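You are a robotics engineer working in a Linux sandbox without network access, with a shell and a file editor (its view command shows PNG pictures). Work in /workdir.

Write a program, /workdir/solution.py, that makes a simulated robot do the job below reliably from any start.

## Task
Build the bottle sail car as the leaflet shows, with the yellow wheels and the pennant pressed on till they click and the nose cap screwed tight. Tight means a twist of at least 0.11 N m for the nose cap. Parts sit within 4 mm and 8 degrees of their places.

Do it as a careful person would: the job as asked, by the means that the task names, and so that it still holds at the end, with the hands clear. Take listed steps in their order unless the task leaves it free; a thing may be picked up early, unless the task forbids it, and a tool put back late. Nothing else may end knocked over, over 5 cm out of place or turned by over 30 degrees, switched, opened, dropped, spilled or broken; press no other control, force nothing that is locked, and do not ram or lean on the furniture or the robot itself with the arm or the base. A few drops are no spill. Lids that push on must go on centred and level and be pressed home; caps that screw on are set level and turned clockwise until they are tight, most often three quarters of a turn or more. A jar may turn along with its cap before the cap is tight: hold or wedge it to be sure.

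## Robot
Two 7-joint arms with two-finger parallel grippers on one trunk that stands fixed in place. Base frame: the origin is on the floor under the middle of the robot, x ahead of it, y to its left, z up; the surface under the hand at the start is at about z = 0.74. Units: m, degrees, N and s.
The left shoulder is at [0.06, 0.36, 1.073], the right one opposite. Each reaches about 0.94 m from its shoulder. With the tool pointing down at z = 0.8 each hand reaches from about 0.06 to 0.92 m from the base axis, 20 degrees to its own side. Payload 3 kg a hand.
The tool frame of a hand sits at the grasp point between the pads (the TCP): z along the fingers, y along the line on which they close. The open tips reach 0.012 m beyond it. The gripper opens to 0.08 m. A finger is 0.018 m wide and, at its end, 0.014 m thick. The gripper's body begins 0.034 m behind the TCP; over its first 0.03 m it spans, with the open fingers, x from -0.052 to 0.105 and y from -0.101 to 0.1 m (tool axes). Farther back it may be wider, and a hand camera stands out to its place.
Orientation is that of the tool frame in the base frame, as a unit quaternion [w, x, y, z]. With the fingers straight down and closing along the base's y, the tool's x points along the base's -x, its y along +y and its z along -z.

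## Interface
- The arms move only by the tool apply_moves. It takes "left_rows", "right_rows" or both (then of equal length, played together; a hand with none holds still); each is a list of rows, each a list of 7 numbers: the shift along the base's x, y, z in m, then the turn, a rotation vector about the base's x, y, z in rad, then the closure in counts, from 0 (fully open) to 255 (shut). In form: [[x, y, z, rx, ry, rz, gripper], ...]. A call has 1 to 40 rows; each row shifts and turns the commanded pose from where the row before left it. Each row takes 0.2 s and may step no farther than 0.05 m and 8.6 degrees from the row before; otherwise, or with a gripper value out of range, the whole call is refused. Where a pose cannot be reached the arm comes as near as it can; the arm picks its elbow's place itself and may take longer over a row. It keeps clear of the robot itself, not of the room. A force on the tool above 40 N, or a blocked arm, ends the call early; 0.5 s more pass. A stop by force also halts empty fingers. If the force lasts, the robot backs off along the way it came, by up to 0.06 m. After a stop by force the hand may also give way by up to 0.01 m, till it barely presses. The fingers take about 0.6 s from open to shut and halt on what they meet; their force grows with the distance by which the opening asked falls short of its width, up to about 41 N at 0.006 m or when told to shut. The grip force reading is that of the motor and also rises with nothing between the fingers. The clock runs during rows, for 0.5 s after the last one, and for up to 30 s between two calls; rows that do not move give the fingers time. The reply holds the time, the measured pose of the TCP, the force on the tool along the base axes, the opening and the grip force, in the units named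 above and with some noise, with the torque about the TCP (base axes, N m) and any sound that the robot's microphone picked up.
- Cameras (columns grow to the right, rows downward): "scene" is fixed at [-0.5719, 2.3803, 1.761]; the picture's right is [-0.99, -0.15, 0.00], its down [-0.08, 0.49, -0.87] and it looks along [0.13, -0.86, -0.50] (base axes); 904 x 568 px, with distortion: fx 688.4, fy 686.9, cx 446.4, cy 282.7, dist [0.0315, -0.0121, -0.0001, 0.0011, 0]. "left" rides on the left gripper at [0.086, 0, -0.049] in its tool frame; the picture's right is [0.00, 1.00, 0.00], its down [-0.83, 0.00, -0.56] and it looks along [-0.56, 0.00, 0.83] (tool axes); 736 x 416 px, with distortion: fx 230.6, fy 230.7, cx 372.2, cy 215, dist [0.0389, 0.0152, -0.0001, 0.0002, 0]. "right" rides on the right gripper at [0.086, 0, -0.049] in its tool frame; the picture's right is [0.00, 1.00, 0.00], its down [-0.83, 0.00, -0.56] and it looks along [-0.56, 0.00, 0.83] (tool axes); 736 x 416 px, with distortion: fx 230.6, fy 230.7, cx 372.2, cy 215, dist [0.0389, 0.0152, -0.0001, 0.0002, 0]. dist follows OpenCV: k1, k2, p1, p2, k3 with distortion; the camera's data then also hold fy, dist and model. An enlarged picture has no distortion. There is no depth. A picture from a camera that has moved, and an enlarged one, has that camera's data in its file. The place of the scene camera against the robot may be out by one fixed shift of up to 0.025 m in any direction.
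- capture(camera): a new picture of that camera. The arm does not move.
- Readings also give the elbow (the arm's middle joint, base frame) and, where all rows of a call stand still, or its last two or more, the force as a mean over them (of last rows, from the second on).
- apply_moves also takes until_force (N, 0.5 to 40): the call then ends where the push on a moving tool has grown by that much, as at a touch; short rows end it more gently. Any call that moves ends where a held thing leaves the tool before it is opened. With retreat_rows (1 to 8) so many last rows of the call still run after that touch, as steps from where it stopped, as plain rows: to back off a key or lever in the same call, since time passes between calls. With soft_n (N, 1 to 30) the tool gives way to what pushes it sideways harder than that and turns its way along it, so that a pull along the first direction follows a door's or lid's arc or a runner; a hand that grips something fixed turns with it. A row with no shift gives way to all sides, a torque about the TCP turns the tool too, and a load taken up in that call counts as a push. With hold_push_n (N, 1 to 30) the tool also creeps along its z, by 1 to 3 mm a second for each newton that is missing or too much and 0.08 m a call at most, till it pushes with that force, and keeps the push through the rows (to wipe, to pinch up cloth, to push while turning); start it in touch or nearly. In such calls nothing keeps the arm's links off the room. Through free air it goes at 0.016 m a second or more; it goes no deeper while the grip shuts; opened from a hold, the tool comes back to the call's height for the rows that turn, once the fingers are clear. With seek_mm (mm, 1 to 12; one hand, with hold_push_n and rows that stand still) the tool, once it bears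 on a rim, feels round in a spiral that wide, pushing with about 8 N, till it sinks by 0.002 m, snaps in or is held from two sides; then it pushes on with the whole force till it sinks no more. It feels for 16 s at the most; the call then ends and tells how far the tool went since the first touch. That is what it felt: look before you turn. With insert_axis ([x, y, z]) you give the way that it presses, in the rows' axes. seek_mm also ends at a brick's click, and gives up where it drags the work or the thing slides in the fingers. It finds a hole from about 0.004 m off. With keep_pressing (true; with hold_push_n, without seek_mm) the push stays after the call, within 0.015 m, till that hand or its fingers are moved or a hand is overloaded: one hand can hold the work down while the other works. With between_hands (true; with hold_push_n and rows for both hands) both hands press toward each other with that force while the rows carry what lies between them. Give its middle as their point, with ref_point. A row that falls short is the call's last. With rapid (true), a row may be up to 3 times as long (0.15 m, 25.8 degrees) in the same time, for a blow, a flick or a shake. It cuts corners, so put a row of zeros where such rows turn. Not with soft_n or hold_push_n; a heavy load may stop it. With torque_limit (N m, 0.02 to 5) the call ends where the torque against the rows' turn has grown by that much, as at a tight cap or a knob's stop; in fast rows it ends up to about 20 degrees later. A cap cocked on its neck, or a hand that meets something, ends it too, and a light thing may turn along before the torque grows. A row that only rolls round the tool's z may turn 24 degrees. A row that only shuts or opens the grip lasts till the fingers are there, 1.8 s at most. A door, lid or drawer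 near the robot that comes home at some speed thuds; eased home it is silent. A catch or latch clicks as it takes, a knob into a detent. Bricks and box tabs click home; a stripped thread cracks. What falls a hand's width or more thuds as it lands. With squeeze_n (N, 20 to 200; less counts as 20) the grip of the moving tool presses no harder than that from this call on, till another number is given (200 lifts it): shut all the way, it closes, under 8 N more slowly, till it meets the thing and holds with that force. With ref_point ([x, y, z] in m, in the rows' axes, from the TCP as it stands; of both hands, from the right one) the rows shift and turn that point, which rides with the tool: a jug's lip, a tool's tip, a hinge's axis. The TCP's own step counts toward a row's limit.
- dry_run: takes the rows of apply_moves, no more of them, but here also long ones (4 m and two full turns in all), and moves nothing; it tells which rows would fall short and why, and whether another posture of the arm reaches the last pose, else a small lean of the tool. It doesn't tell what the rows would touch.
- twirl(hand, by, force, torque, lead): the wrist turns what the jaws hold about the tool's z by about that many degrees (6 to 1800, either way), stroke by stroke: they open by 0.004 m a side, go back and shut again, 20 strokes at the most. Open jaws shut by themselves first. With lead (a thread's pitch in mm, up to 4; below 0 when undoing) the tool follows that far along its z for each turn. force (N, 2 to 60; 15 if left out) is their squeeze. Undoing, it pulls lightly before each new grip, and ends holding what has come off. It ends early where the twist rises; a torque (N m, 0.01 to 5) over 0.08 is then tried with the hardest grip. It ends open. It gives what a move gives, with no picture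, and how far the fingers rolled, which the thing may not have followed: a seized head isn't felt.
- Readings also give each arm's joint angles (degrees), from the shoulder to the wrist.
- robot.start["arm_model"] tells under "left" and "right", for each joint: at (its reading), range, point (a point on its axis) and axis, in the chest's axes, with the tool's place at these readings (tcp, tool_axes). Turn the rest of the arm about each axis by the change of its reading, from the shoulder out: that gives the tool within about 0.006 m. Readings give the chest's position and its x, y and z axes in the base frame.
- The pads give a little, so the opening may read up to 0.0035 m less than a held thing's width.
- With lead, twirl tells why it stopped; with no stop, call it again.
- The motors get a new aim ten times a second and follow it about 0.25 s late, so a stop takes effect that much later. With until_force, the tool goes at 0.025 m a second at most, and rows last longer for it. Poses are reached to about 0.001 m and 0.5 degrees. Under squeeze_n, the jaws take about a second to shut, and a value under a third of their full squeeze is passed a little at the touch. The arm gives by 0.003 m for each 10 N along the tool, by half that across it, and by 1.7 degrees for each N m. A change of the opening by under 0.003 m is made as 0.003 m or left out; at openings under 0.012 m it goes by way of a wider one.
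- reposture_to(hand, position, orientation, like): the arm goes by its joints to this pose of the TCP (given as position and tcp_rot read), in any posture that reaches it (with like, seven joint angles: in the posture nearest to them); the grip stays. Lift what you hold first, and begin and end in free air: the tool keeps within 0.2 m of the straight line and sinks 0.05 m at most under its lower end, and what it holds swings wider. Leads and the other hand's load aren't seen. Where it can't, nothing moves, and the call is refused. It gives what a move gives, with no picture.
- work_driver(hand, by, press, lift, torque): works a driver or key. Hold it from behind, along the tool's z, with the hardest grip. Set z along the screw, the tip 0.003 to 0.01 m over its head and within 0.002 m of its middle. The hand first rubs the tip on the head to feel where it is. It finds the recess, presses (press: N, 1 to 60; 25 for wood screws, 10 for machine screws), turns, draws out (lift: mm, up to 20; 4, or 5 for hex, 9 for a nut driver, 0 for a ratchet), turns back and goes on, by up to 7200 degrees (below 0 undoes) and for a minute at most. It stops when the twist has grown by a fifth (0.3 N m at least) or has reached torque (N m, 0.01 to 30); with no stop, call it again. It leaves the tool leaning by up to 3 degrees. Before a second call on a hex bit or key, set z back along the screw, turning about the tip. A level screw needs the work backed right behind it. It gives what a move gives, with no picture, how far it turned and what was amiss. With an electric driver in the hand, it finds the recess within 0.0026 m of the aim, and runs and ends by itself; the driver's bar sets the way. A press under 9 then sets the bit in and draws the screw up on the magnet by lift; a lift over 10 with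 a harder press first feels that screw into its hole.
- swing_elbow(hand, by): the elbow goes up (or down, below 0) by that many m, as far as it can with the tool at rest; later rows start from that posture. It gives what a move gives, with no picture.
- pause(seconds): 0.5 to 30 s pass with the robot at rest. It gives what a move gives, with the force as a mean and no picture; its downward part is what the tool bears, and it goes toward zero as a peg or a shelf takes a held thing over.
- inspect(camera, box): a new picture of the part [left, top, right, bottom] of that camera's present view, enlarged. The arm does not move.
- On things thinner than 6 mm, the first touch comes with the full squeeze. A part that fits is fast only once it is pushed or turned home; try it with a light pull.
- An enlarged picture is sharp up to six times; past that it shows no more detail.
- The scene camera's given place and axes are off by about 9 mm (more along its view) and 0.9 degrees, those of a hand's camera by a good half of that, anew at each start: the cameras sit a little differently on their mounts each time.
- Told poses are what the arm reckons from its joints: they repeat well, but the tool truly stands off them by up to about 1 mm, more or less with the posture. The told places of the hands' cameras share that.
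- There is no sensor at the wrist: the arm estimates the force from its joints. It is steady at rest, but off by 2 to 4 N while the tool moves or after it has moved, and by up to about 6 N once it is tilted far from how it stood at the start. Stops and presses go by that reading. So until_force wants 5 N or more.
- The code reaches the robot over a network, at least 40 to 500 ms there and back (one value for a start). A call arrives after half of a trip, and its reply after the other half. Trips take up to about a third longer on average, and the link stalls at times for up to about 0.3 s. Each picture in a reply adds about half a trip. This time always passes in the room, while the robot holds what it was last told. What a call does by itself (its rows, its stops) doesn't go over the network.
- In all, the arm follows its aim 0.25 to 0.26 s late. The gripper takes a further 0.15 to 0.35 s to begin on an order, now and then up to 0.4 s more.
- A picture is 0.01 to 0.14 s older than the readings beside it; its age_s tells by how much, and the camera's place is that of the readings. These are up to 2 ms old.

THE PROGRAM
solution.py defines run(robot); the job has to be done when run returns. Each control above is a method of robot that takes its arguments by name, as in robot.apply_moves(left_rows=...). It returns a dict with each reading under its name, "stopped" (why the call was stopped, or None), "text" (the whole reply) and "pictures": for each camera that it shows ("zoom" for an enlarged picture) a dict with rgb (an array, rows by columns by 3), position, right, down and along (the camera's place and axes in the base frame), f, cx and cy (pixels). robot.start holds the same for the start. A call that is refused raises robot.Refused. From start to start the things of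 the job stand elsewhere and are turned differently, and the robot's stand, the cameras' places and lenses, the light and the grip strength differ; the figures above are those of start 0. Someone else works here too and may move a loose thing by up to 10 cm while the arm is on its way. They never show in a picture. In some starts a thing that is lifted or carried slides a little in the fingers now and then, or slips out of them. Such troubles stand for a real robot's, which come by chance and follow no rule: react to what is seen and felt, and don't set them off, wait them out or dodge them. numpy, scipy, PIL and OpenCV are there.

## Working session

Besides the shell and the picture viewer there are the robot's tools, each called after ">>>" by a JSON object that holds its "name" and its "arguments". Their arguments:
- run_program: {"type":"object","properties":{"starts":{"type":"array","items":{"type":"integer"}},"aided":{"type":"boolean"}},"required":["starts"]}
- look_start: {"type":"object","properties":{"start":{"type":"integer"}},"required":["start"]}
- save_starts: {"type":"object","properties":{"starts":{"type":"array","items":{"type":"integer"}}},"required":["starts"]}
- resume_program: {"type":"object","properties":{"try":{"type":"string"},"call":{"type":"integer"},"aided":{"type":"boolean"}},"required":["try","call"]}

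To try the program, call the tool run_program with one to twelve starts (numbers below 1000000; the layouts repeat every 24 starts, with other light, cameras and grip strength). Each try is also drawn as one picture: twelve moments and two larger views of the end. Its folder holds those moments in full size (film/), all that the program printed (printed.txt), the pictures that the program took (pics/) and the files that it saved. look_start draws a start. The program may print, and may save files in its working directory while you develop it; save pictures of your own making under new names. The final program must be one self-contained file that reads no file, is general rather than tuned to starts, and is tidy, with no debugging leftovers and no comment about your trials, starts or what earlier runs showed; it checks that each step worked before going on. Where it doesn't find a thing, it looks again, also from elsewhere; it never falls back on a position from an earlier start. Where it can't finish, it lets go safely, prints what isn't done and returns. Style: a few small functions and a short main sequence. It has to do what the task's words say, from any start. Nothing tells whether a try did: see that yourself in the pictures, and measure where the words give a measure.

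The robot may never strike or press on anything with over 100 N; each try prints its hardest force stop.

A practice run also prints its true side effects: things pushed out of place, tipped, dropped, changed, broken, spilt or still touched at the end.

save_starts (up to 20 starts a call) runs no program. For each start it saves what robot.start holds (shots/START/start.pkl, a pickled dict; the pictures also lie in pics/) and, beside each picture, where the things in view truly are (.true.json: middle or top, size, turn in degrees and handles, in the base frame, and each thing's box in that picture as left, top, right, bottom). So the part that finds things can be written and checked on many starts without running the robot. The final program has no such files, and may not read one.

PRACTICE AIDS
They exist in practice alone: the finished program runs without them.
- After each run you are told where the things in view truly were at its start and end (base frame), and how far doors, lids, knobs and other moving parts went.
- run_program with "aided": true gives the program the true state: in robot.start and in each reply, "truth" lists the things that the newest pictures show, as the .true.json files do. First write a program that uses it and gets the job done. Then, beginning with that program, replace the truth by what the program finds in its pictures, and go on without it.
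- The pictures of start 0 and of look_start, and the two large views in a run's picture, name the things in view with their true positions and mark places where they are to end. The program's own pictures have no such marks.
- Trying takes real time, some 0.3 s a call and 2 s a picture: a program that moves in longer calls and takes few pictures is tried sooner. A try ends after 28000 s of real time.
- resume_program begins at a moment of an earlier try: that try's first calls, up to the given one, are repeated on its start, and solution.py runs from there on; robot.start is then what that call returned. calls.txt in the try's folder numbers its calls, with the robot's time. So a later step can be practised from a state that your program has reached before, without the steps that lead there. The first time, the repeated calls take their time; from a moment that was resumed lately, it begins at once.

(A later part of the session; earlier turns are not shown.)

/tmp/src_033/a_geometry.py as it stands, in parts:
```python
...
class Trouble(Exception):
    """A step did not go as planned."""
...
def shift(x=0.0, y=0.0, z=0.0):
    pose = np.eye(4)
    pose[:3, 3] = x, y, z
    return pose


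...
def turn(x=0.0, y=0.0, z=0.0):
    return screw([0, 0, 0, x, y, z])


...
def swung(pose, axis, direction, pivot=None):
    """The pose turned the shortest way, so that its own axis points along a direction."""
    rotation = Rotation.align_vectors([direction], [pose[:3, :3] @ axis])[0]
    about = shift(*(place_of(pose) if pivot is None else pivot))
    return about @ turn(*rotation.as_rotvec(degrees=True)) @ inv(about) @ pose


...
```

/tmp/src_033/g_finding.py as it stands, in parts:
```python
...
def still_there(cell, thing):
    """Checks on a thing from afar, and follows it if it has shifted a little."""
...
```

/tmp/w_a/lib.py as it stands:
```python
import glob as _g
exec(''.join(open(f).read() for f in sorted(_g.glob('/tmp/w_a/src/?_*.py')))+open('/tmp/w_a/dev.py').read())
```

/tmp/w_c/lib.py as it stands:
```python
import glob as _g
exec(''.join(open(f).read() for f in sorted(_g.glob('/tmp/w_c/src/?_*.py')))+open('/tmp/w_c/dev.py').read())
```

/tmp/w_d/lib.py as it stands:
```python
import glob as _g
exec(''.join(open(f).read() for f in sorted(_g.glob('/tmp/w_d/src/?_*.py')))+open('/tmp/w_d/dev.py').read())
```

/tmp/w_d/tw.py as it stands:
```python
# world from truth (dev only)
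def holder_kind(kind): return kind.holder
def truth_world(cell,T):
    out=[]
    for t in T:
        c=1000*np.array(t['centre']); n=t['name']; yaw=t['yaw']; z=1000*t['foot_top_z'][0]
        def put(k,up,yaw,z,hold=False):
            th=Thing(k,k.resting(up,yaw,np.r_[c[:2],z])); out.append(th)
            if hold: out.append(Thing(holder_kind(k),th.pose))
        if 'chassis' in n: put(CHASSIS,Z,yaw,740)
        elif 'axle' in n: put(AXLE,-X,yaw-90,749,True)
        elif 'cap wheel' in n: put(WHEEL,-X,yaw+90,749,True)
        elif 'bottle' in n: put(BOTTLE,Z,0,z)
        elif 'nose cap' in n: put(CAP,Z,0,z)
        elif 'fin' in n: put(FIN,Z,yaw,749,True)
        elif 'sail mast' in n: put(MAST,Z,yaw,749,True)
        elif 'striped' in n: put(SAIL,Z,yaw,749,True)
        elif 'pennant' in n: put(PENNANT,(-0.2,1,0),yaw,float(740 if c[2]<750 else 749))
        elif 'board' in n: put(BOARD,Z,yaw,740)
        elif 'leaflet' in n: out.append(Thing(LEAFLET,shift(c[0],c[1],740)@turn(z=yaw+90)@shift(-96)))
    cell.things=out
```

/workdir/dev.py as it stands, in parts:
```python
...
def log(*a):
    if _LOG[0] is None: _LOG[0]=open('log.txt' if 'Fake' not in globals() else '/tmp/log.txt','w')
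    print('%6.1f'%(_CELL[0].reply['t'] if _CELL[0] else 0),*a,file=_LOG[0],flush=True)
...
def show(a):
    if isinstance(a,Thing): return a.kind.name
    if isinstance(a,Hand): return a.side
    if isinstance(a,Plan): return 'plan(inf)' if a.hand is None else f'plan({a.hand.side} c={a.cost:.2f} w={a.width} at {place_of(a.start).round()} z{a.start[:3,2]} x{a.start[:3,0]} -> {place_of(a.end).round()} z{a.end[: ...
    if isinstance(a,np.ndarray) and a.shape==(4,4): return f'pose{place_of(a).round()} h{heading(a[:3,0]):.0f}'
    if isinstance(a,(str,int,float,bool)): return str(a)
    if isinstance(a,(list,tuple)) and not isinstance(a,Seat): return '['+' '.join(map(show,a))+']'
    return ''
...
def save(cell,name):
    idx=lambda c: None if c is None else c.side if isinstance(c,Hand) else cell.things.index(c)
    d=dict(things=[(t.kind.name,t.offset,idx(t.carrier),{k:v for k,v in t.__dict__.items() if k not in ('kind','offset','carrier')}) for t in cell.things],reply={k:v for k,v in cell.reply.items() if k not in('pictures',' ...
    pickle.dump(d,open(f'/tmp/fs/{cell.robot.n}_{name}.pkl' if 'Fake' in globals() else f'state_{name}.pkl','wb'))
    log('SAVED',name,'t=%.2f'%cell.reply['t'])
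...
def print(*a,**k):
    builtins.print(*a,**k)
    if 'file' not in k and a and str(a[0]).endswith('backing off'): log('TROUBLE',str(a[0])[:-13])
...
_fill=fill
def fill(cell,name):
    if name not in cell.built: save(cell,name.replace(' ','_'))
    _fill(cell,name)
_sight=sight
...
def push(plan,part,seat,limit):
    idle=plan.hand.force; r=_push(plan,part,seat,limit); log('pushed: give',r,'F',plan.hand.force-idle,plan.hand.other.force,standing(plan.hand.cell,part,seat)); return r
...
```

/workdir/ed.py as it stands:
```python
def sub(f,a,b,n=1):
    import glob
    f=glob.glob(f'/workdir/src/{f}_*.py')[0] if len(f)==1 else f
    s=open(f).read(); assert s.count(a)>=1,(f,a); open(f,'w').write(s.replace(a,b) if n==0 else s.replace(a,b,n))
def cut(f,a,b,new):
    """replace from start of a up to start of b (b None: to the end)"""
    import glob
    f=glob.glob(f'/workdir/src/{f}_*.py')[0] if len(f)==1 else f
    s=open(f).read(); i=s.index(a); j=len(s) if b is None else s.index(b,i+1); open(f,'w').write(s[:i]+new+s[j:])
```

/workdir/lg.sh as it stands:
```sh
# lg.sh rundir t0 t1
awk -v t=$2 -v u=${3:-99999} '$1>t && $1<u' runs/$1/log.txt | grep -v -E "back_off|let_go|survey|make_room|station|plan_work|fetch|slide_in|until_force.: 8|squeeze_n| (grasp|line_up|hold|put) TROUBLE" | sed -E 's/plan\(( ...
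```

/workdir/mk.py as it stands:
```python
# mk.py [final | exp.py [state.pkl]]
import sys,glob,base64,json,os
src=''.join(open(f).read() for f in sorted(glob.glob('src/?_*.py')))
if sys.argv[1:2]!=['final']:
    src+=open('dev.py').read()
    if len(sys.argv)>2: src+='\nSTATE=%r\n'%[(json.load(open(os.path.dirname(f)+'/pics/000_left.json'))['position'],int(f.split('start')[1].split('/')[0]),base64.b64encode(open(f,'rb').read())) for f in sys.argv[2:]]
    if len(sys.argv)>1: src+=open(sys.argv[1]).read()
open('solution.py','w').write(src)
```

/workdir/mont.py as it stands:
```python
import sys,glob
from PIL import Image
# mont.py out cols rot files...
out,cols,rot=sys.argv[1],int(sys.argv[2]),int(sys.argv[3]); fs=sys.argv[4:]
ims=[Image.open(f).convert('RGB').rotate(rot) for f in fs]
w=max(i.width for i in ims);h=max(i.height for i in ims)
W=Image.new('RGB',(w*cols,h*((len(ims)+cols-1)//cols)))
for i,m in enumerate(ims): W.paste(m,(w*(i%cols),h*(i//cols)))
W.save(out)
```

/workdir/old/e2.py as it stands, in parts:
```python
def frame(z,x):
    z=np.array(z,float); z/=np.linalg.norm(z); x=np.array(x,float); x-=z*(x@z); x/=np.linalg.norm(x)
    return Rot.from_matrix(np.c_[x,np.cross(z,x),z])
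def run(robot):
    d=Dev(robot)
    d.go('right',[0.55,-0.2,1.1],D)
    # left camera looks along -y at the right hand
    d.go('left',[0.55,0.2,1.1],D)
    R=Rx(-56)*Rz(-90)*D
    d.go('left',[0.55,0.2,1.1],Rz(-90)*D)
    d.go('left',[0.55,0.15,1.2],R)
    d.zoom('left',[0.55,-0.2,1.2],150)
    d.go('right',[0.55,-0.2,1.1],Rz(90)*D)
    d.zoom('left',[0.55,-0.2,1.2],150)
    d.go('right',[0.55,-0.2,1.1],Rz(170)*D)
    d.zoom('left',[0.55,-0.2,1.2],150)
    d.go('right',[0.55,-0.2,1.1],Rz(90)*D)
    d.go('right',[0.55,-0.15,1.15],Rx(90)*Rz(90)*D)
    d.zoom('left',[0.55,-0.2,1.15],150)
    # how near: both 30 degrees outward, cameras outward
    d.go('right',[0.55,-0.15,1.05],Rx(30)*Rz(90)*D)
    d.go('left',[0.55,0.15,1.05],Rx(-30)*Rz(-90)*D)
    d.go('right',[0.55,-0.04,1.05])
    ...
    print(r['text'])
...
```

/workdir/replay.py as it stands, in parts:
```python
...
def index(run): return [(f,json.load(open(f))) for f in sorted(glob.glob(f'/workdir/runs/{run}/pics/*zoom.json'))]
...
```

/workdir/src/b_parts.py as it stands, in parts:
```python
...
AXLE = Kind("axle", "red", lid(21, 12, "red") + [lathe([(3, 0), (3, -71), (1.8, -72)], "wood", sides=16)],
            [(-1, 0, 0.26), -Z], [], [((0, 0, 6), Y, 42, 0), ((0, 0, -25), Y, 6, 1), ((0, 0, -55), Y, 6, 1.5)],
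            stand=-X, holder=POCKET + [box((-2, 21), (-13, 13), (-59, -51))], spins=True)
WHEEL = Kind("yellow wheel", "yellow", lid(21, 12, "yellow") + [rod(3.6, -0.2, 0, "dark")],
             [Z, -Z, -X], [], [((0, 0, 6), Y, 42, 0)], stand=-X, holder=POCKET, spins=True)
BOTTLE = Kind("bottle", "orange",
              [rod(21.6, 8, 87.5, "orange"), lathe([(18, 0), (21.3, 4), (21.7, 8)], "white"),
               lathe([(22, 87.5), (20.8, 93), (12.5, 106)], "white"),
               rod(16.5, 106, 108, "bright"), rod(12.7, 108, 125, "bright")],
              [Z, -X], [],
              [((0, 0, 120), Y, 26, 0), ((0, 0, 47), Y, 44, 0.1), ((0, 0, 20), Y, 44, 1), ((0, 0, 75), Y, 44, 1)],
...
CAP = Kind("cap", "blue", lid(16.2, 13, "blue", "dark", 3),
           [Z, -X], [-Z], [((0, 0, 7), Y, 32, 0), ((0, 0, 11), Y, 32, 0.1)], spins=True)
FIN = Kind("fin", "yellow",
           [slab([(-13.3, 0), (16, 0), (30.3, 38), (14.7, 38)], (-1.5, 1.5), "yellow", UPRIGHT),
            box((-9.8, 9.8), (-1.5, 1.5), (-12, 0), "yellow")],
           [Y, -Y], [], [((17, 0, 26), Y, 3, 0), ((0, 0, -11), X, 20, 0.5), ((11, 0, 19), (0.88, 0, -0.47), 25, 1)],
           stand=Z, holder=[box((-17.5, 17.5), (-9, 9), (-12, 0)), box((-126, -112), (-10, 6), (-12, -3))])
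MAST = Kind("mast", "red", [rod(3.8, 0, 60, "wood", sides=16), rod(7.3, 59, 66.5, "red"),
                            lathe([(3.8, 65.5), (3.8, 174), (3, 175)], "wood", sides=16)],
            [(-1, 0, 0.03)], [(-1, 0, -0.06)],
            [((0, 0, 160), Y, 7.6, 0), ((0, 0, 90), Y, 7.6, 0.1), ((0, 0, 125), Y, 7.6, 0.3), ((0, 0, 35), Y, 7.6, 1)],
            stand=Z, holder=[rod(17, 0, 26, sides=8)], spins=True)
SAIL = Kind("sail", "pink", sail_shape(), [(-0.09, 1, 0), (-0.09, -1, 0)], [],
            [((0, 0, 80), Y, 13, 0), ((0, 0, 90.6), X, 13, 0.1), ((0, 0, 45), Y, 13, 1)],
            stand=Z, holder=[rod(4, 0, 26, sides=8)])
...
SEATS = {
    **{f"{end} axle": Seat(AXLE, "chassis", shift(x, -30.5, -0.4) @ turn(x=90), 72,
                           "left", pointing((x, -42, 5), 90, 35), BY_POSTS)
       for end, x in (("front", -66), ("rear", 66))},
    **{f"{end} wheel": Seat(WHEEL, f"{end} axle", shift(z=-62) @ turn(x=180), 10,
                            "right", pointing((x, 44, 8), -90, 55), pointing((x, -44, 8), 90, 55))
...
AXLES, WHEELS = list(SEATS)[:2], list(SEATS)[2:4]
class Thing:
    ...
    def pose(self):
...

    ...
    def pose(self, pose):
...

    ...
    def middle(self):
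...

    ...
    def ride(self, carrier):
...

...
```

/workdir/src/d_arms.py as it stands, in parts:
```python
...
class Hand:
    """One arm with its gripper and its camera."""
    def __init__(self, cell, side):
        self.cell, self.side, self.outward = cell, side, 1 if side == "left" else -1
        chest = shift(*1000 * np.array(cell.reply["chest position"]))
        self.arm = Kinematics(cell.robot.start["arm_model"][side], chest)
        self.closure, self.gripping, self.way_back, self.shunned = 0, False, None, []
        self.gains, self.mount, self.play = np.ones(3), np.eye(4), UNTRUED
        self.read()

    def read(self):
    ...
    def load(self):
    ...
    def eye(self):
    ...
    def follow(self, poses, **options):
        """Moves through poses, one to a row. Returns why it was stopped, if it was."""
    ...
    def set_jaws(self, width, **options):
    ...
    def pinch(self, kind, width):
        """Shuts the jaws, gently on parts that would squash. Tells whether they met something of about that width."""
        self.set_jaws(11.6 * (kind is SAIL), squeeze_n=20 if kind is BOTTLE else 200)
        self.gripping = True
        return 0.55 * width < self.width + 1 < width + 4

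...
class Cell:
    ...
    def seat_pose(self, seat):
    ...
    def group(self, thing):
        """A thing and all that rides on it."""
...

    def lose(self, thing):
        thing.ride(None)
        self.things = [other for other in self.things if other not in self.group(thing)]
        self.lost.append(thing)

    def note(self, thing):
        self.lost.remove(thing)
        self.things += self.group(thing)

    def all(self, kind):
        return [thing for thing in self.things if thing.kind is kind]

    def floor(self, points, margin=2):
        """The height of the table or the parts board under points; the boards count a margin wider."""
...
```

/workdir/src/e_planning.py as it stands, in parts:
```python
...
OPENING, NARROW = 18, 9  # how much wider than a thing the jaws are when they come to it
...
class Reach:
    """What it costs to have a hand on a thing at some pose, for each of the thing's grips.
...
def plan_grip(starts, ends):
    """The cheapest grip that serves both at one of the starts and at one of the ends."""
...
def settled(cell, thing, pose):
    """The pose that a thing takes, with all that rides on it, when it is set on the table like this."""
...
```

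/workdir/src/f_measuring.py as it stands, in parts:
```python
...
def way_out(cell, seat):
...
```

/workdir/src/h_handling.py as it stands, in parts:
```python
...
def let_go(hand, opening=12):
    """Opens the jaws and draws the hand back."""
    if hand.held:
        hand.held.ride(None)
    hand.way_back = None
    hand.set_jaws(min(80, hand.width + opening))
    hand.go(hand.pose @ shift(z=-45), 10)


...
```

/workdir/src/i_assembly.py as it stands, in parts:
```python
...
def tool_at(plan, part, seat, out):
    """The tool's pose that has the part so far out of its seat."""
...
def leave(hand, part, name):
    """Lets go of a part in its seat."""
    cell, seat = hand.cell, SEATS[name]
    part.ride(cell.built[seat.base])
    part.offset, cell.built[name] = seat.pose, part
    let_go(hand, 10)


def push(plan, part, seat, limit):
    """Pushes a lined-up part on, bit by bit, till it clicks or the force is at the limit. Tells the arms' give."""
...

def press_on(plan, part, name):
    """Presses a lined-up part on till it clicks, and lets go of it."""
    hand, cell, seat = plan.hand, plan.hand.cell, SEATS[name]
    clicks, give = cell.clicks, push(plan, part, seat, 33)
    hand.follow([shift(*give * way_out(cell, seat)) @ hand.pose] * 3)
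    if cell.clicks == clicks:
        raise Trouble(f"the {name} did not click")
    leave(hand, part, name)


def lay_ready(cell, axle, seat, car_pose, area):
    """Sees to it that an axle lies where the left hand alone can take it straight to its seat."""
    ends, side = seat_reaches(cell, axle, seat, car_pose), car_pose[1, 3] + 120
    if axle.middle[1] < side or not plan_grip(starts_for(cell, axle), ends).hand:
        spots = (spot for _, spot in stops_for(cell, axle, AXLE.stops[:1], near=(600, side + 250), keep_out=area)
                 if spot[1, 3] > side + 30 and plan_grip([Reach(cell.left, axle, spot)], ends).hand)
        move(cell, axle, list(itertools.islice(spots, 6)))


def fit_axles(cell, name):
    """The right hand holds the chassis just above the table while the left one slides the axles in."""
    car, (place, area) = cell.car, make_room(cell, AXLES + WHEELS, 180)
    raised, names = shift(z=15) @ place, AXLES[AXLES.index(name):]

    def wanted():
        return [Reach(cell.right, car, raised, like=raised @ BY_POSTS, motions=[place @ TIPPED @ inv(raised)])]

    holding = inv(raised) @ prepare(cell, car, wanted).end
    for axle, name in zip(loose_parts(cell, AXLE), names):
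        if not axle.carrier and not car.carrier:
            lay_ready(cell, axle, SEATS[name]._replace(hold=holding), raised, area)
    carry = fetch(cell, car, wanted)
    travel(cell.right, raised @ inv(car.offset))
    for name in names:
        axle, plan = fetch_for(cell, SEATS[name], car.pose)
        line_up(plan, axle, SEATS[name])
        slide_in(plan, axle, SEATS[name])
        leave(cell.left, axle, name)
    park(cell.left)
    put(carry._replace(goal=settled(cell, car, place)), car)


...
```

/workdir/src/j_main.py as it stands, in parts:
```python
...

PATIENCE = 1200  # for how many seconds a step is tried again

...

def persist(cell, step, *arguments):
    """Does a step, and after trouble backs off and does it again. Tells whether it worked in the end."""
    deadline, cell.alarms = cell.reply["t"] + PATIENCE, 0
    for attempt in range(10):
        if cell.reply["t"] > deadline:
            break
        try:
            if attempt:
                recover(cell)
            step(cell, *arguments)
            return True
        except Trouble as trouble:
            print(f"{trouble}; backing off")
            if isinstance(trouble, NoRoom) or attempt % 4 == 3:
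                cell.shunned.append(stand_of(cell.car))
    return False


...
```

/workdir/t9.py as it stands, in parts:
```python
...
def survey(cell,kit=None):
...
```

```bash
cd /workdir && R=runs/034_start190; python mont.py /tmp/m.png 2 0 $R/fit090.jpg $R/fit094.jpg $R/fit099.jpg $(ls $R/fit*.jpg | awk -F'fit' '$2+0>=108 && $2+0<=112' | head -3) ; awk '$1>915 && $1<960' $R/log.txt | grep "fit#" | cut -c1-200; ./lg.sh 034_start188 1180 1300 | grep -v "^ *[0-9.]* [lr] " | head -50
```

```text
 925.2   fit#110 (2.3s) axle 0.00/97 d=[ 0.1 -0.1  0.6  0.1 -0.3  0. ] chassis 0.98/492 d=[ 0.1 -1.5  0.6  0.1 -0.3  0. ]
 925.2   fit#111 (0.7s) yellow wheel 0.91/423 d=[ 0.1 -1.2 -0.1  3.2  0.1  0. ]
 936.1   fit#112 (0.6s) yellow wheel 0.96/181 d=[ 0.   0.1  0.6  0.3 -0.2  0.1]
 941.9   fit#113 (0.7s) yellow wheel 0.93/200 d=[-5.   3.8  0.7  2.1 -1.   1.6]
1180.1 fit#115 fin 0.89/170 d=[-0.2 -0.8 2.1 2.4 -0.8 0.3] chassis 0.79/94 d=[-0.3 2.3 0.8 2.6 -0.9 1.1]
1180.1 stands 11.148527634734021 1.5309854896957715
1182.8 fit#116 fin 0.88/128 d=[ 0.2 -3.1 0.9 -0.5 -0.1 -0.8] chassis 0.88/286 d=[-3.4 0.5 -0.3 -2. 0.5 2.4]
1182.8 stands 13.547804591866445 3.514593638651077
1187.3 fit#117 fin 0.91/86 d=[ 0.2 3.4 -4.1 -3.8 0.6 0.5] chassis 0.92/102 d=[-0.3 -0.6 -0.4 -0.6 0.3 0. ]
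1187.3 stands 0.08113371289572599 3.334309553921507
1190.5 fit#118 fin 0.90/145 d=[-0.6 -3.4 3.5 3.4 -0.7 -0. ] chassis 0.91/310 d=[ 0.2 0.2 -0.3 0.2 -0.3 0.1]
1190.5 stands 21.011255261156357 3.182974939325253
1195.5 fit#119 fin 0.91/128 d=[ 0.4 4.4 -2.5 -0.8 0.9 0. ] chassis 0.94/100 d=[-0.3 -0. -0.1 -0.2 0.2 -0.1]
1195.5 stands 1.383129519819623 4.28560366829436
1199.5 fit#120 fin 0.60/131 d=[ 0.6 -1. -0.8 -1.9 -0.3 -0.4] chassis 0.89/290 d=[-0.1 -0.5 0.4 -0. 0. -0. ]
1199.5 stands 14.648803886024291 1.1631249341927015
1206.7 fit#121 fin 0.85/171 d=[-0.9 -1.4 3.4 4. 0.1 0.1] chassis 0.89/272 d=[-0.9 2.6 2. 3. -0.7 0.8]
1206.7 stands 12.001555815585183 1.3949352281841843
1211.2 fit#122 fin 0.84/176 d=[-0.3 -2.4 1. -0.1 -0.6 0.3] chassis 0.88/101 d=[-6.1 5. -1. -2.1 0.4 4.4]
1211.2 stands 13.987068065972986 7.178537931102247
1218.5 fit#123 fin 0.93/108 d=[ 0. 8. -3.1 1.3 0.7 0.7] chassis 0.96/102 d=[ 0.1 -0.8 -1.2 -0.7 0.2 -0.1]
1218.5 stands 1.73499322725656 7.970235845543113
1222.5 fit#124 fin 0.62/116 d=[ 0.8 -3.3 -1.9 -5. -0.3 -1.1] chassis 0.89/277 d=[ 0. -2.5 0.3 -0.2 -0. -0.1]
1222.5 stands 13.82713124370348 1.9431597095870905
1222.5 TROUBLE the fin does not go in
1222.5 recover 
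1227.2 set_aside right
1227.2 fit#125 fin 0.86/35 d=[-0.1 -0.1 -0. -0.2 0. 0.4]
1227.2 plan_rest fin [] 
1227.2 -> plan(inf)
1227.2 SAVED fin t=1227.20
1245.2 line_up plan(right w4 [ 439. -379. 1080.] z[ 0.2 0.1 -1. ]) fin 
1262.7 fit#126 fin 0.72/127 d=[-0.1 -4.7 4.3 3.1 -0.2 -0.7] chassis 0.96/94 d=[-0. 0.1 -0. 0.1 -0.2 -0.1]
1262.7 stands 31.58699103888345 5.238154066824274
1268.0 fit#127 fin 0.86/131 d=[-0.2 -0.6 -0.1 -0. -0.2 0.2] chassis 0.87/322 d=[-0.2 0.2 -0.2 0. -0.2 0. ]
1268.0 stands 16.315994296361705 0.9057103601272228
1272.3 fit#128 fin 0.88/107 d=[ 0.2 0.5 0.1 -0.3 0. -0.2] chassis 0.94/97 d=[ 0.1 0.6 -0.2 -0.1 -0. 0.1]
1272.3 stands 5.216462219536421 0.3473752942315667
1275.9 fit#129 fin 0.98/135 d=[-0.9 1.7 0. 1.4 0.6 0.9] chassis 0.93/100 d=[ 0. 0.3 -0. 0.1 0. 0. ]
1275.9 stands 0.1527222075114945 1.9626595795543629
1281.3 SAVED mast t=1281.30
1291.6 grasp plan(right w7.6 [ 731. -342. 908.] z[-0.2 0.1 -1. ]) mast
```

```bash
cd /workdir && R=runs/034_start190; python mont.py /tmp/m.png 1 0 $R/fit090.jpg $R/fit091.jpg $R/fit094.jpg; python -c "
from PIL import Image; im=Image.open('/tmp/m.png'); print(im.size); im.thumbnail((1100,1100)); im.save('/tmp/m.png')"; ./lg.sh 034_start190 1256 | grep "TROUBLE\|SLIP\|recognise\|GONE" | cut -c1-150 | head -24
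```

```text
(1472, 1248)
1283.2 TROUBLE the axle is not where it was
1385.0 TROUBLE the axle is not where it was
1479.0 SLIP/REFUSED [0.0001, 0.0001, 1.0728] | chest axes: [[1.0, 0.0, -0.0001], [0.0, 1.0, 0.0], [0.0001, 0.0, 1.0]] | stopped in row 28 (right hand)
1479.0 TROUBLE something slipped out of the right hand
1488.1 recognise#166 yellow [572. -29. 780.] -> ('yellow wheel', [603.0, -88.0, 746.0], [0.0, 0.0, -1.0], 179, '') 1.4s
1639.8 TROUBLE the axle is not where it was
1807.5 TROUBLE the axle is not where it was
```

View /tmp/m.png

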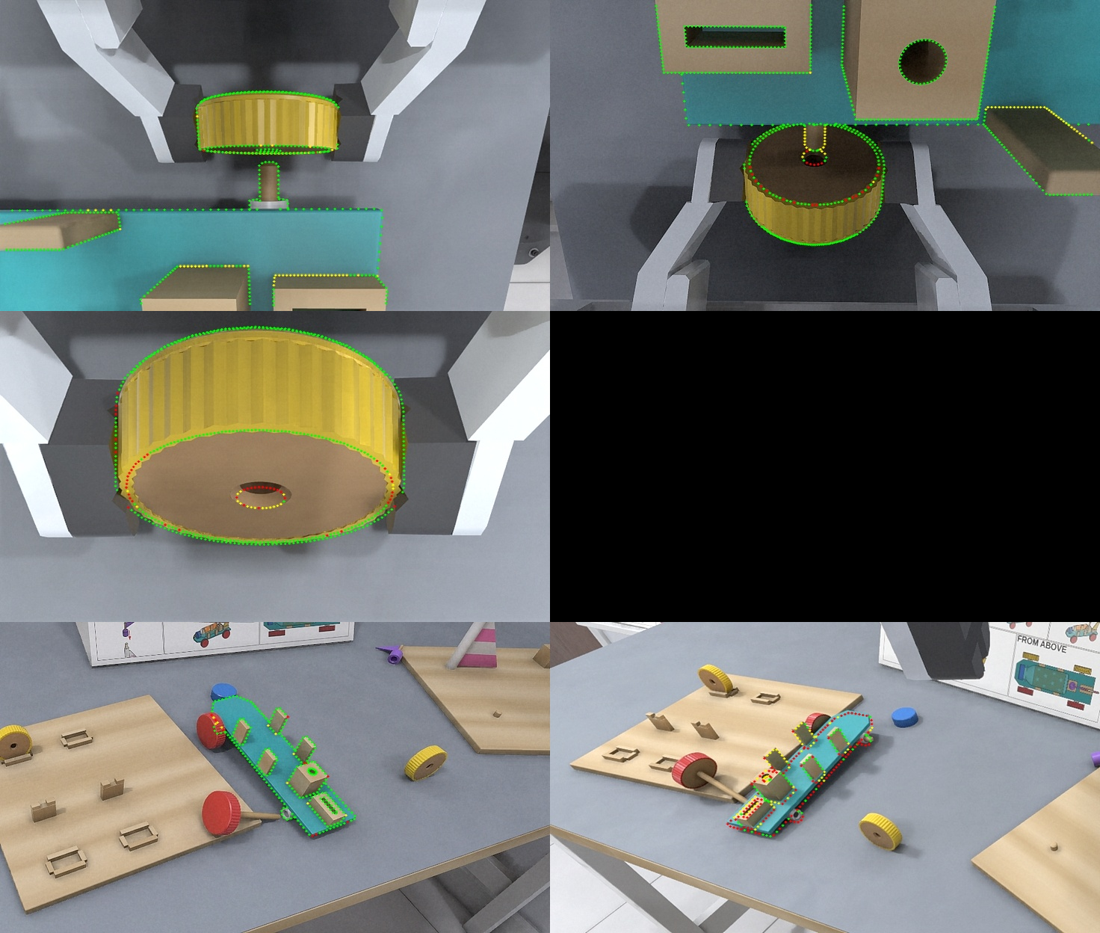

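```bash
cd /workdir && cp -r src /tmp/src_034 && cat > /tmp/p.py <<'EOF'
from ed import *
sub('d','''        self.closure, self.gripping, self.way_back, self.shunned = 0, False, None, []
''','''        self.closure, self.gripping, self.span, self.way_back, self.shunned = 0, False, 0, None, []
''')
sub('d','''        self.gripping = True
''','''        self.gripping, self.span = True, self.width
''')
sub('d','''    def lose(self, thing):
        thing.ride(None)
        self.things = [other for other in self.things if other not in self.group(thing)]
        self.lost.append(thing)

    def note(self, thing):
        self.lost.remove(thing)
        self.things += self.group(thing)
''','''    def lose(self, thing):
        thing.ride(None)
        for rider in self.group(thing)[1:]:
            rider.vague = True
        self.things = [other for other in self.things if other not in self.group(thing)]
        self.lost.append(thing)

    def note(self, thing):
        self.lost.remove(thing)
        self.things += [each for each in self.group(thing) if each not in self.things]
''')
sub('h','''    """Opens the jaws and draws the hand back."""''','''    """Opens the jaws wider than what they last gripped, and draws the hand back."""''')
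sub('h','''    hand.set_jaws(min(80, hand.width + opening))''','''    hand.set_jaws(min(80, max(hand.width, hand.span) + opening))''')
sub('i','''    part.offset, cell.built[name] = seat.pose, part
    let_go(hand, 10)
''','''    part.offset, cell.built[name] = seat.pose, part
    if part in cell.lost:
        cell.note(part)
    let_go(hand, 10)
''')
cut('i','def press_on(','def lay_ready(','''def press_on(plan, part, name):
    """Presses a lined-up part on till it clicks, and lets go of it. Each further go at a part may press harder."""
    hand, cell, seat = plan.hand, plan.hand.cell, SEATS[name]
    clicks = cell.clicks
    try:
        give = push(plan, part, seat, min(25 + 3 * len(part.shunned), 34))
        hand.follow([shift(*give * way_out(cell, seat)) @ hand.pose] * 3)
    finally:  # a part that has clicked is on, even if a grip slipped at that moment
        if cell.clicks > clicks:
            leave(hand, part, name)
    if cell.clicks == clicks:
        raise Trouble(f"the {name} did not click")


''')
sub('i','''    raised, names = shift(z=15) @ place, AXLES[AXLES.index(name):]
''','''    raised, names = shift(z=15) @ place, [name for name in AXLES if name not in cell.built]
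''')
cut('j','def fill(','def persist(','''def check_axles(cell):
    """Looks whether the axles that have no yellow wheel yet are still in the car, if there is a doubt about it."""
    for name in AXLES:
        axle = cell.built.get(name)
        if axle and axle.vague and cell.group(axle) == [axle]:
            axle.vague = False
            if not still_there(cell, axle):
                cell.lose(cell.built.pop(name))
    if cell.lost:
        survey(cell)


def fill(cell, last):
    """Fills the seats that are empty, in their order, up to a given one."""
    while last not in cell.built:
        survey(cell)
        check_axles(cell)
        name = next(name for name in SEATS if name not in cell.built)
        {AXLE: fit_axles, WHEEL: fit_wheel, CAP: fit_cap}.get(SEATS[name].kind, fit_from_above)(cell, name)


''')
sub('j','PATIENCE = 1200','PATIENCE = 1500')
EOF
PYTHONPATH=. python /tmp/p.py; python mk.py; sed -n 20,70p t9.py | cut -c1-240; grep -h "push [0-9]" runs/0{29,30,31,32,33}_*/log.txt | awk '{if($3<p && f>21) print f; p=$3; f=$9} END{}' | sort -n | tr '\n' ' '
```

```text
    if cell.ready: return
    truth_world(cell,truths.load(cell.robot.n)); cell.lost=[]; cell.parts=[t for t in cell.things if t.kind in KIT]; cell.built={'chassis':cell.all(CHASSIS)[0]}
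    for h in cell.hands: h.play=TRUED
    xs=np.vstack([t.corners for t in cell.things]); cell.table_half=725; cell.table=shift(min(xs[:,0].min()-5,470),np.clip(0,xs[:,1].max()-700,xs[:,1].min()+700))
def survey(cell,kit=None):
    for h in cell.hands: park(h)
    for t in list(cell.lost):
        t.pose=settled(cell,t,swung(t.pose,max(t.kind.stops+t.kind.falls,key=lambda u:unit(u)@t.pose[2,:3]),Z)); cell.note(t)
def study(cell,thing): thing.vague=False
_g=grasp
def grasp(plan,thing):
    plan.hand.expect=plan.width-1
    return _g(plan,thing)
_pn=plan_nudge
def plan_nudge(cell,thing):
    p=_pn(cell,thing)
    if p.hand: p.hand.expect=0; cell.robot.nudge=thing,p
    return p
_take=take
def take(plan,thing):
    had=thing.carrier is plan.hand; r=_take(plan,thing); cell=plan.hand.cell; rng=cell.robot.rng
    if r and not had and rng.random()<DROP and cell.robot.drops[thing]<2 and (thing is not cell.car or len(cell.built)==1):
        cell.robot.drops[thing]+=1; c=thing.middle; cell.lose(thing); ups=thing.kind.stops+thing.kind.falls
        if thing.kind is PENNANT: ups=ups[:2]
        others=np.vstack([t.skin for t in cell.things])
        for k in range(500):
            pose=turn(z=rng.uniform(0,360))@swung(np.eye(4),ups[rng.integers(len(ups))],Z)@shift(*-thing.kind.middle)
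            thing.pose=settled(cell,thing,shift(*c[:2]+rng.normal(0,25+k/3,2))@pose)
            if footing(cell,thing.skin,others)>2.5: break
        log('DROP',thing.kind.name,(thing.middle.round().tolist(),thing.pose[2,:3].round(1).tolist())); plan.hand.expect=0
        raise Trouble('slipped')
    return r
_am=Fake.apply_moves
def why(room,tool,posture):
    h=room.hand; cell=h.cell; corners,balls=moved(tool,room.corners),arm_balls(h.arm,posture,tool); arm=balls[:6]
    d=np.linalg.norm(balls[:,None]-room.balls,axis=2)-ELBOW_ROOM[:,None]-ELBOW_ROOM
    t=dict(floor=(corners[:,2]-cell.floor(corners)).min(),armfloor=arm[:,2].min()-TABLE-62,wall=cell.inset(corners)[1].min()-10,armwall=(cell.inset(arm)[1]-WALL_ROOM).min(),armthing=room.tree.query(arm)[0].min()-62)
    t['balls%s'%(tuple(map(int,np.unravel_index(d.argmin(),d.shape))),)]=d.min()
    sol=fingers(round(h.width))+HAND_BODY
    for o in cell.things:
        if o not in h.load: p=moved(inv(tool),o.skin); g=[s.distance(p).min() for s in sol]; t[o.kind.name+'/%d'%np.argmin(g)]=min(g)
    p=moved(inv(tool)@h.other.pose,hand_skin(round(h.other.width))); g=np.array([s.distance(p) for s in sol]); i,j=np.unravel_index(g.argmin(),g.shape); t['otherhand/%d%s%s'%(i,p[j].round(),hand_skin(round(h.other.width))[j].round())]=g.min
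    return ' '.join('%s %.0f'%kv for kv in sorted(t.items(),key=lambda kv:kv[1])[:2])+' |all %.0f'%room.at(tool,posture)
_tr=travel
def travel(hand,goal,legs=None):
    try: return _tr(hand,goal,legs)
    except Trouble as e:
        room=Room(hand,hand.width,hand.other,hand.load); q,st=hand.arm.solve(goal)
        print('   NOWAY',[f.name for f in traceback.extract_stack() if f.name not in('g','<module>','run','persist','fill','<genexpr>')][-4:-1],'from',place_of(hand.pose).round(),why(room,hand.pose,hand.posture),'to',place_of(goal).round(),
def clash(s,h,poses):
    c=s.cell; nud=getattr(s,'nudge',None); room=Room(h,max(h.width,0),h.other,ignore=[nud[0]] if nud else []); worst=(0,'')
```

```bash
cd /workdir && grep -h " push [0-9]" runs/0[23]*/log.txt | awk '{if($3<=p) printf "%s ", f; p=$3; f=$9} END{print f}' | tr ' ' '\n' | sort -n | awk '$1>9' | tr '\n' ' '; echo; sed -n 70,200p t9.py | cut -c1-200
```

```text
10.7 14.9 15.3 15.5 16.1 16.1 16.2 16.3 16.3 16.3 16.5 16.5 16.7 16.8 16.9 17.1 17.1 17.3 17.4 17.5 17.5 17.6 17.7 17.7 17.8 17.8 17.9 18.1 18.4 18.4 18.9 20.0 20.6 20.9 20.9 21.0 21.1 21.6 
    c=s.cell; nud=getattr(s,'nudge',None); room=Room(h,max(h.width,0),h.other,ignore=[nud[0]] if nud else []); worst=(0,'')
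    for T,q in poses:
        g=room.at(T,q)
        if g<min(-1.3,worst[0]): worst=g,why(room,T,q)
        for t in h.load:
            P=T@inv(h.pose)@t.pose; pts=moved(P,t.kind.skin); g=(pts[:,2]-c.floor(pts,-2)).min()
            if g<min(-2.5,worst[0]): worst=g,t.kind.name+' floor'
            for o in c.things:
                if o in h.load or o in c.built.values() or 'holder' in o.kind.name or o.kind is BOARD or np.linalg.norm(o.middle-moved(P,t.kind.middle))>o.kind.radius+t.kind.radius: continue
                g=min(sol.distance(moved(inv(o.pose),pts)).min() for sol in o.kind.shape)
                if g<min(-1,worst[0]): worst=g,t.kind.name+' '+o.kind.name
    if worst[1]: print('   CLASH %s %s %.1f t=%.0f in'%(h.side,worst[1],worst[0],s.r['t']),[f.name for f in traceback.extract_stack() if f.name not in('g','am','follow','go','_c','call','_a','ask','cl
def am(s,**k):
    c=s.cell; s.trace=[]
    r=dict(_am(s,**k)); r['text']=''; r.pop('heard',0); r['stopped']=None
    for h in c.hands:
        if h.side+'_rows' in k:
            if not ('until_force' in k and traceback.extract_stack()[-9].name=='lower' or any(f.name in('lower','push') for f in traceback.extract_stack())): clash(s,h,s.trace[::2]+s.trace[-1:])
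            T=s.trace[-1][0]
            if getattr(s,'nudge',None) and gap_between(T,s.nudge[1].end)[0]<1: t,p=s.nudge; t.pose=shift(*(place_of(p.end)-place_of(p.start))*46/55)@t.pose; s.done=True
            elif getattr(s,'done',0): s.nudge=None; s.done=False
            for t in h.load:
                if t.carrier is h and t.kind in (WHEEL,PENNANT):
                    for n,seat in SEATS.items():
                        if seat.kind is t.kind and n not in c.built and seat.base in c.built and np.linalg.norm(place_of(T@t.offset)-place_of(c.seat_pose(seat)))<1.6: r['heard']='snap'
            if 'torque_limit' in k:
                s.turned=getattr(s,'turned',0)+5
                if s.turned>10: r['stopped']='torque'
    s.r=r
    return r
Fake.apply_moves=am
for n in map(int,sys.argv[1:]):
    r=Fake(n); r.n=n; r.rng=np.random.default_rng([n,int(os.environ.get('SEED',0))]); r.drops=collections.Counter(); t=time.time(); print('== layout',n,flush=True)
    try: run(r)
    except Exception: traceback.print_exc()
    print('   built',len(r.cell.built)-1,'sim %.0f s, calls %d, cpu %.0f s'%(r.r['t'],r.calls,time.time()-t),'swings',getattr(r,'swings',0),flush=True)
```

```bash
cd /workdir && python - <<'EOF'
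s=open('t9.py').read()
inj='''
MODE=os.environ.get('MODE'); _ph=push; _ev=[0]; GONE=[]
def push(plan,part,seat,limit):
    cell=plan.hand.cell
    if seat.kind is WHEEL and not _ev[0] and (MODE!='front' or 'rear wheel' in cell.built):
        _ev[0]=1
        if MODE=='click': _ph(plan,part,seat,limit); cell.lose(cell.car); raise Trouble('slipped left')
        if MODE=='clickown': _ph(plan,part,seat,limit); cell.lose(part); raise Trouble('slipped right')
        if MODE=='noclick': plan.hand.follow([tool_at(plan,part,seat,4)]); return 1
        GONE.append(cell.built[seat.base]); cell.lose(cell.car); raise Trouble('slipped left')
    return _ph(plan,part,seat,limit)
def still_there(cell,t): return t not in GONE
_sv=survey
def survey(cell,kit=None):
    for t in [t for t in GONE if t in cell.lost]:
        GONE.remove(t)
        if MODE=='lodged': t.ride(cell.car); t.pose=shift(*30*way_out(cell,cell.next_seat))@cell.seat_pose(cell.next_seat); cell.note(t)
        else: t.pose=shift(-20,95,0)@t.pose
    _sv(cell,kit)
    assert len(set(cell.things))==len(cell.things)
_ff=fit_from_above
def fit_from_above(cell,name): print(list(cell.built),len(cell.things),cell.lost); sys.exit()
'''
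s=s.replace("for n in map(int,sys.argv[1:]):",inj+"for n in map(int,sys.argv[1:]):")
open('t10.py','w').write(s)
EOF
r(){ MODE=$1 FROM=rear_wheel timeout 200 python t10.py $2 2>&1 | cut -c1-200 | tail -n 8 | sed "s/^/$1: /"; }
(r click 22; r out 22; r noclick 22) > /tmp/a.txt & (r lodged 20; r front 20; r clickown 20) > /tmp/b.txt; wait; cat /tmp/a.txt /tmp/b.txt
```

```text
click:   File "<string>", line 2293, in <genexpr>
click:   File "<string>", line 2269, in persist
click:   File "<string>", line 2436, in fill
click:   File "<string>", line 2406, in save
click:   File "<string>", line 2405, in <lambda>
click: ValueError: <__main__.Thing object at 0x7f60f451b450> is not in list
click: slipped left; backing off
click:    built 3 sim 266 s, calls 37, cpu 33 s swings 1
out: == layout 22
out: slipped left; backing off
out:     - plan_rest  yellow wheel
out: ['chassis', 'front axle', 'rear axle', 'rear wheel', 'front wheel'] 20 []
noclick:   File "<string>", line 2293, in <genexpr>
noclick:   File "<string>", line 2269, in persist
noclick:   File "<string>", line 2437, in fill
noclick:   File "<string>", line 2257, in fill
noclick:   File "<string>", line 2043, in fit_axles
noclick:   File "<string>", line 769, in car
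noclick: KeyError: 'chassis'
noclick:    built -1 sim 285 s, calls 1, cpu 0 s swings 0
lodged: == layout 20
lodged: slipped left; backing off
lodged:     - plan_rest  yellow wheel
lodged: ['chassis', 'front axle', 'rear axle', 'rear wheel', 'front wheel'] 20 []
front:   File "<string>", line 2293, in <genexpr>
front:   File "<string>", line 2269, in persist
front:   File "<string>", line 2437, in fill
front:   File "<string>", line 2257, in fill
front:   File "<string>", line 2043, in fit_axles
front:   File "<string>", line 769, in car
front: KeyError: 'chassis'
front:    built -1 sim 289 s, calls 1, cpu 0 s swings 0
clickown:   File "<string>", line 2293, in <genexpr>
clickown:   File "<string>", line 2269, in persist
clickown:   File "<string>", line 2437, in fill
clickown:   File "<string>", line 2257, in fill
clickown:   File "<string>", line 2043, in fit_axles
clickown:   File "<string>", line 769, in car
clickown: KeyError: 'chassis'
clickown:    built -1 sim 289 s, calls 1, cpu 0 s swings 0
```

```bash
cd /workdir && python - <<'EOF'
s=open('dev.py').read()
s=s.replace("    if name not in cell.built: save(cell,name.replace(' ','_'))\n","    if name not in cell.built and not cell.lost and not os.environ.get('NOSAVE'): save(cell,name.replace(' ','_'))\n")
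open('dev.py','w').write(s)
EOF
python mk.py
r(){ NOSAVE=$3 MODE=$1 FROM=$4 timeout 200 python t10.py $2 2>&1 | cut -c1-200 | tail -n 6 | sed "s/^/$1: /"; }
(r click 22 "" front_axle; r noclick 22 1 rear_wheel) > /tmp/a.txt & (r front 20 "" front_axle; r clickown 20 1 rear_wheel) > /tmp/b.txt; wait; cat /tmp/a.txt /tmp/b.txt
```

```text
click:   File "<string>", line 2437, in fill
click:   File "<string>", line 2257, in fill
click:   File "<string>", line 2043, in fit_axles
click:   File "<string>", line 769, in car
click: KeyError: 'chassis'
click:    built -1 sim 285 s, calls 1, cpu 0 s swings 0
noclick:   File "<string>", line 2437, in fill
noclick:   File "<string>", line 2257, in fill
noclick:   File "<string>", line 2043, in fit_axles
noclick:   File "<string>", line 769, in car
noclick: KeyError: 'chassis'
noclick:    built -1 sim 285 s, calls 1, cpu 0 s swings 0
front:   File "<string>", line 2437, in fill
front:   File "<string>", line 2257, in fill
front:   File "<string>", line 2043, in fit_axles
front:   File "<string>", line 769, in car
front: KeyError: 'chassis'
front:    built -1 sim 289 s, calls 1, cpu 0 s swings 0
clickown:   File "<string>", line 2437, in fill
clickown:   File "<string>", line 2257, in fill
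clickown:   File "<string>", line 2043, in fit_axles
clickown:   File "<string>", line 769, in car
clickown: KeyError: 'chassis'
clickown:    built -1 sim 289 s, calls 1, cpu 0 s swings 0
```

```bash
cd /workdir && r(){ NOSAVE=$3 MODE=$1 FROM=$4 timeout 200 python t10.py $2 2>&1 | cut -c1-200 | tail -n 6 | sed "s/^/$1: /"; }
(r click 22 "" ""; r noclick 22 1 rear_wheel) > /tmp/a.txt & (r front 20 "" ""; r clickown 20 1 rear_wheel) > /tmp/b.txt; wait; cat /tmp/a.txt /tmp/b.txt
```

```text
click: == layout 22
click: slipped left; backing off
click: ['chassis', 'front axle', 'rear axle', 'rear wheel', 'front wheel'] 20 []
noclick: == layout 22
noclick: the rear wheel did not click; backing off
noclick:     - lower left
noclick:     - plan_rest  yellow wheel
noclick:    CLASH right armthing -17 chassis/5 4 |all -17 -16.7 t=284 in ['recover', 'set_aside', 'put', 'let_go']
noclick: ['chassis', 'front axle', 'rear axle', 'rear wheel', 'front wheel'] 20 []
front: == layout 20
front: slipped left; backing off
front:     - plan_rest  yellow wheel
front: ['chassis', 'rear axle', 'rear wheel', 'front axle', 'front wheel'] 20 []
clickown: == layout 20
clickown: slipped right; backing off
clickown:     - lower left
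clickown: ['chassis', 'front axle', 'rear axle', 'rear wheel', 'front wheel'] 20 []
```

```bash
cd /workdir && python - <<'EOF'
import json
P={n:json.load(open(f'runs/033_start{n}/pics/000_left.json'))['position'] for n in (163,171)}
open('exp_drop.py','w').write('''
# ---- practice of recoveries: on two old starts only, parts are let fall on purpose
PRACTICE=%r
class _S(dict):
    def __iter__(s): return (k for k in dict.__iter__(s) if k in ('bottle','fin','mast','sail','pennant'))
    def items(s): return [(k,s[k]) for k in s]
FALL={}
_fo=Hand.follow
def _follow(self,poses,**o):
    t=self.held
    if t and t.kind in FALL and sys._getframe(1).f_code.co_name=='travel' and len(poses)>6:
        _fo(self,poses[:max(1,int(len(poses)*FALL.pop(t.kind)))],**o)
        log('PRACTICE DROP',t.kind.name,t.middle); self.cell.lose(t); self.set_jaws(min(80,self.width+12)); self.gripping=True
        raise Trouble('let fall on purpose')
    return _fo(self,poses,**o)
Hand.follow=_follow
import sys
TIME_CAP=2350
_run2=run
def run(robot):
    global SEATS,TIME_CAP
    p=np.array(robot.start['pictures']['left']['position']) if 'Fake' not in globals() else np.array(PRACTICE[163])
    for n,q in PRACTICE.items():
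        if np.abs(p-q).max()<2e-4:
            print('practice of recoveries, not a whole job'); SEATS=_S(SEATS); TIME_CAP=1950
            FALL.update({FIN:0.3,SAIL:0.35,MAST:0.3} if n==163 else {FIN:0.55,SAIL:0.2,BOTTLE:0.3,MAST:0.5})
    _run2(robot)
'''%P)
print(P)
EOF
python mk.py exp_drop.py; head -5 fake.py | cut -c1-200; cat lib.py | cut -c1-200; python - <<'EOF'
import json,glob
print([(f.split('/')[1],json.load(open(f))['position']) for f in glob.glob('runs/034*/pics/000_left.json')])
EOF
```

```text
{163: [0.5248, 0.2847, 1.0644], 171: [0.4771, 0.2469, 1.0687]}
# kinematic stand-in for the robot (dev only)
exec(open('/workdir/lib.py').read())
import truths
class Fake:
    class Refused(Exception): pass
import glob as _g
exec(''.join(open(f).read() for f in sorted(_g.glob('/workdir/src/?_*.py')))+open('/workdir/dev.py').read())
[('034_start189', [0.5179, 0.337, 1.0696]), ('034_start188', [0.4947, 0.2031, 1.0856]), ('034_start191', [0.4842, 0.2384, 1.0902]), ('034_start190', [0.5724, 0.1574, 1.1067])]
```

```bash
cd /workdir && sed "s|^for n in map(int,sys.argv\[1:\]):|exec(open('exp_drop.py').read())\n&|" t9.py > t11.py; (NOSAVE=1 timeout 250 python t11.py 19 2>&1 | cut -c1-200 | tail -n 16 > /tmp/a.txt &  sed 's/np.array(PRACTICE\[163\])/np.array(PRACTICE[171])/' exp_drop.py > /tmp/e2.py; sed 's|exp_drop.py|/tmp/e2.py|' t11.py > /tmp/t12.py; NOSAVE=1 timeout 250 python /tmp/t12.py 3 2>&1 | cut -c1-200 | tail -n 16 > /tmp/b.txt; wait); sleep 5; cat /tmp/a.txt /tmp/b.txt
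```

```text
    - nudge TROUBLE the fin can't be reached
the fin can't be reached; backing off
    - nudge  fin
    - nudge TROUBLE the fin can't be reached
the fin can't be reached; backing off
    - nudge  fin
    - nudge TROUBLE the fin can't be reached
the fin can't be reached; backing off
    - nudge  fin
    - nudge TROUBLE the fin can't be reached
the fin can't be reached; backing off
    - nudge  fin
    - nudge TROUBLE the fin can't be reached
the fin can't be reached; backing off
Not done: fin, mast, sail, pennant, the last check
   built 1 sim 344 s, calls 138, cpu 39 s swings 0
    - nudge TROUBLE the fin can't be reached
the fin can't be reached; backing off
    - nudge  fin
    - nudge TROUBLE the fin can't be reached
the fin can't be reached; backing off
    - nudge  fin
    - nudge TROUBLE the fin can't be reached
the fin can't be reached; backing off
    - nudge  fin
    - nudge TROUBLE the fin can't be reached
the fin can't be reached; backing off
    - nudge  fin
    - nudge TROUBLE the fin can't be reached
the fin can't be reached; backing off
Not done: fin, mast, sail, pennant, the last check
   built 1 sim 351 s, calls 144, cpu 32 s swings 0
```

```bash
cd /workdir && cat > /tmp/t13.py <<'EOF'
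src=open('t11.py').read().split("for n in map(int,sys.argv[1:]):")
exec(src[0])
def nudge(cell,fin):
    print('fin',fin.middle.round(1),fin.pose[:3,:3].round(2).tolist(),'floor',cell.floor(fin.middle))
    print([(t.kind.name,round(float(cKDTree(t.skin).query(fin.skin)[0].min()))) for t in cell.things if t is not fin and np.linalg.norm(t.middle-fin.middle)<250])
    for place in [fin.middle[:2],(600,-100),(650,150),(560,-50)]:
      for yaw in (0,90,200):
        fin.pose=settled(cell,fin,shift(*place)@turn(z=yaw)@swung(np.eye(4),Y,Z)@shift(*-FIN.middle))
        r=[Reach(h,fin,fin.pose,OPENING) for h in cell.hands]; p=plan_grip(r,r)
        print(np.round(place),yaw,'floor',cell.floor(fin.middle),'z %.1f'%fin.middle[2],'usable',[int(np.isfinite(x.costs).sum()) for x in r],show(p)[:90])
    sys.exit()
exec("for n in map(int,sys.argv[1:]):"+src[1])
EOF
NOSAVE=1 python /tmp/t13.py 19 2>&1 | cut -c1-220
```

```text
== layout 19
practice of recoveries, not a whole job
   NOWAY ['fit_from_above', 'line_up'] from [ 719. -289.  901.] mast/4 12 sail/0 91 |all 12 to [777. -54. 821.] sail/6 11 chassis/0 33 |all 11 strain [0.] [   5.   31.   -1.  100.   14.   50. -101.] [ 17.  59.   7.  65. 
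let fall on purpose; backing off
fin [ 731.  -279.1  750.5] [[0.1, 0.0, 0.99], [-0.99, 0.0, 0.1], [0.0, -1.0, 0.0]] floor 749.0
[('mast', 79), ('mast holder', 66), ('sail', 86), ('sail holder', 132), ('fin holder', 1), ('pennant', 80), ('parts board', 61)]
[ 731. -279.] 0 floor 749.0 z 750.5 usable [0, 93] plan(right c=3.46 w=20 at [ 722. -255.  762.] z[ 0. -0. -1.] x[ 0. -1.  0.] -> [ 722. -255
[ 731. -279.] 90 floor 749.0 z 750.5 usable [0, 63] plan(inf)
[ 731. -279.] 200 floor 749.0 z 750.5 usable [0, 98] plan(inf)
[ 600 -100] 0 floor 740.0 z 741.5 usable [2, 3] plan(right c=3.46 w=20 at [592. -76. 753.] z[ 0. -0. -1.] x[ 0. -1.  0.] -> [592. -76. 753
[ 600 -100] 90 floor 740.0 z 741.5 usable [4, 4] plan(right c=3.46 w=20 at [ 576. -108.  753.] z[ 0.  0. -1.] x[1. 0. 0.] -> [ 576. -108.  
[ 600 -100] 200 floor 740.0 z 741.5 usable [3, 4] plan(inf)
[650 150] 0 floor 740.0 z 741.5 usable [2, 4] plan(left c=3.46 w=20 at [642. 174. 753.] z[ 0. -0. -1.] x[ 0.  1. -0.] -> [642. 174. 753.
[650 150] 90 floor 740.0 z 741.5 usable [4, 4] plan(left c=3.46 w=20 at [626. 142. 753.] z[ 0.  0. -1.] x[1. 0. 0.] -> [626. 142. 753.] z
[650 150] 200 floor 740.0 z 741.5 usable [2, 4] plan(left c=3.46 w=20 at [666. 130. 753.] z[-0.  0. -1.] x[-0.3  0.9  0. ] -> [666. 130. 7
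[560 -50] 0 floor 740.0 z 741.5 usable [2, 3] plan(right c=3.46 w=20 at [552. -26. 753.] z[ 0. -0. -1.] x[ 0. -1.  0.] -> [552. -26. 753
[560 -50] 90 floor 740.0 z 741.5 usable [4, 4] plan(right c=3.46 w=20 at [536. -58. 753.] z[ 0.  0. -1.] x[1. 0. 0.] -> [536. -58. 753.] 
[560 -50] 200 floor 740.0 z 741.5 usable [3, 4] plan(right c=3.46 w=20 at [576. -70. 753.] z[-0.  0. -1.] x[ 0.3 -0.9 -0. ] -> [576. -70. 
```

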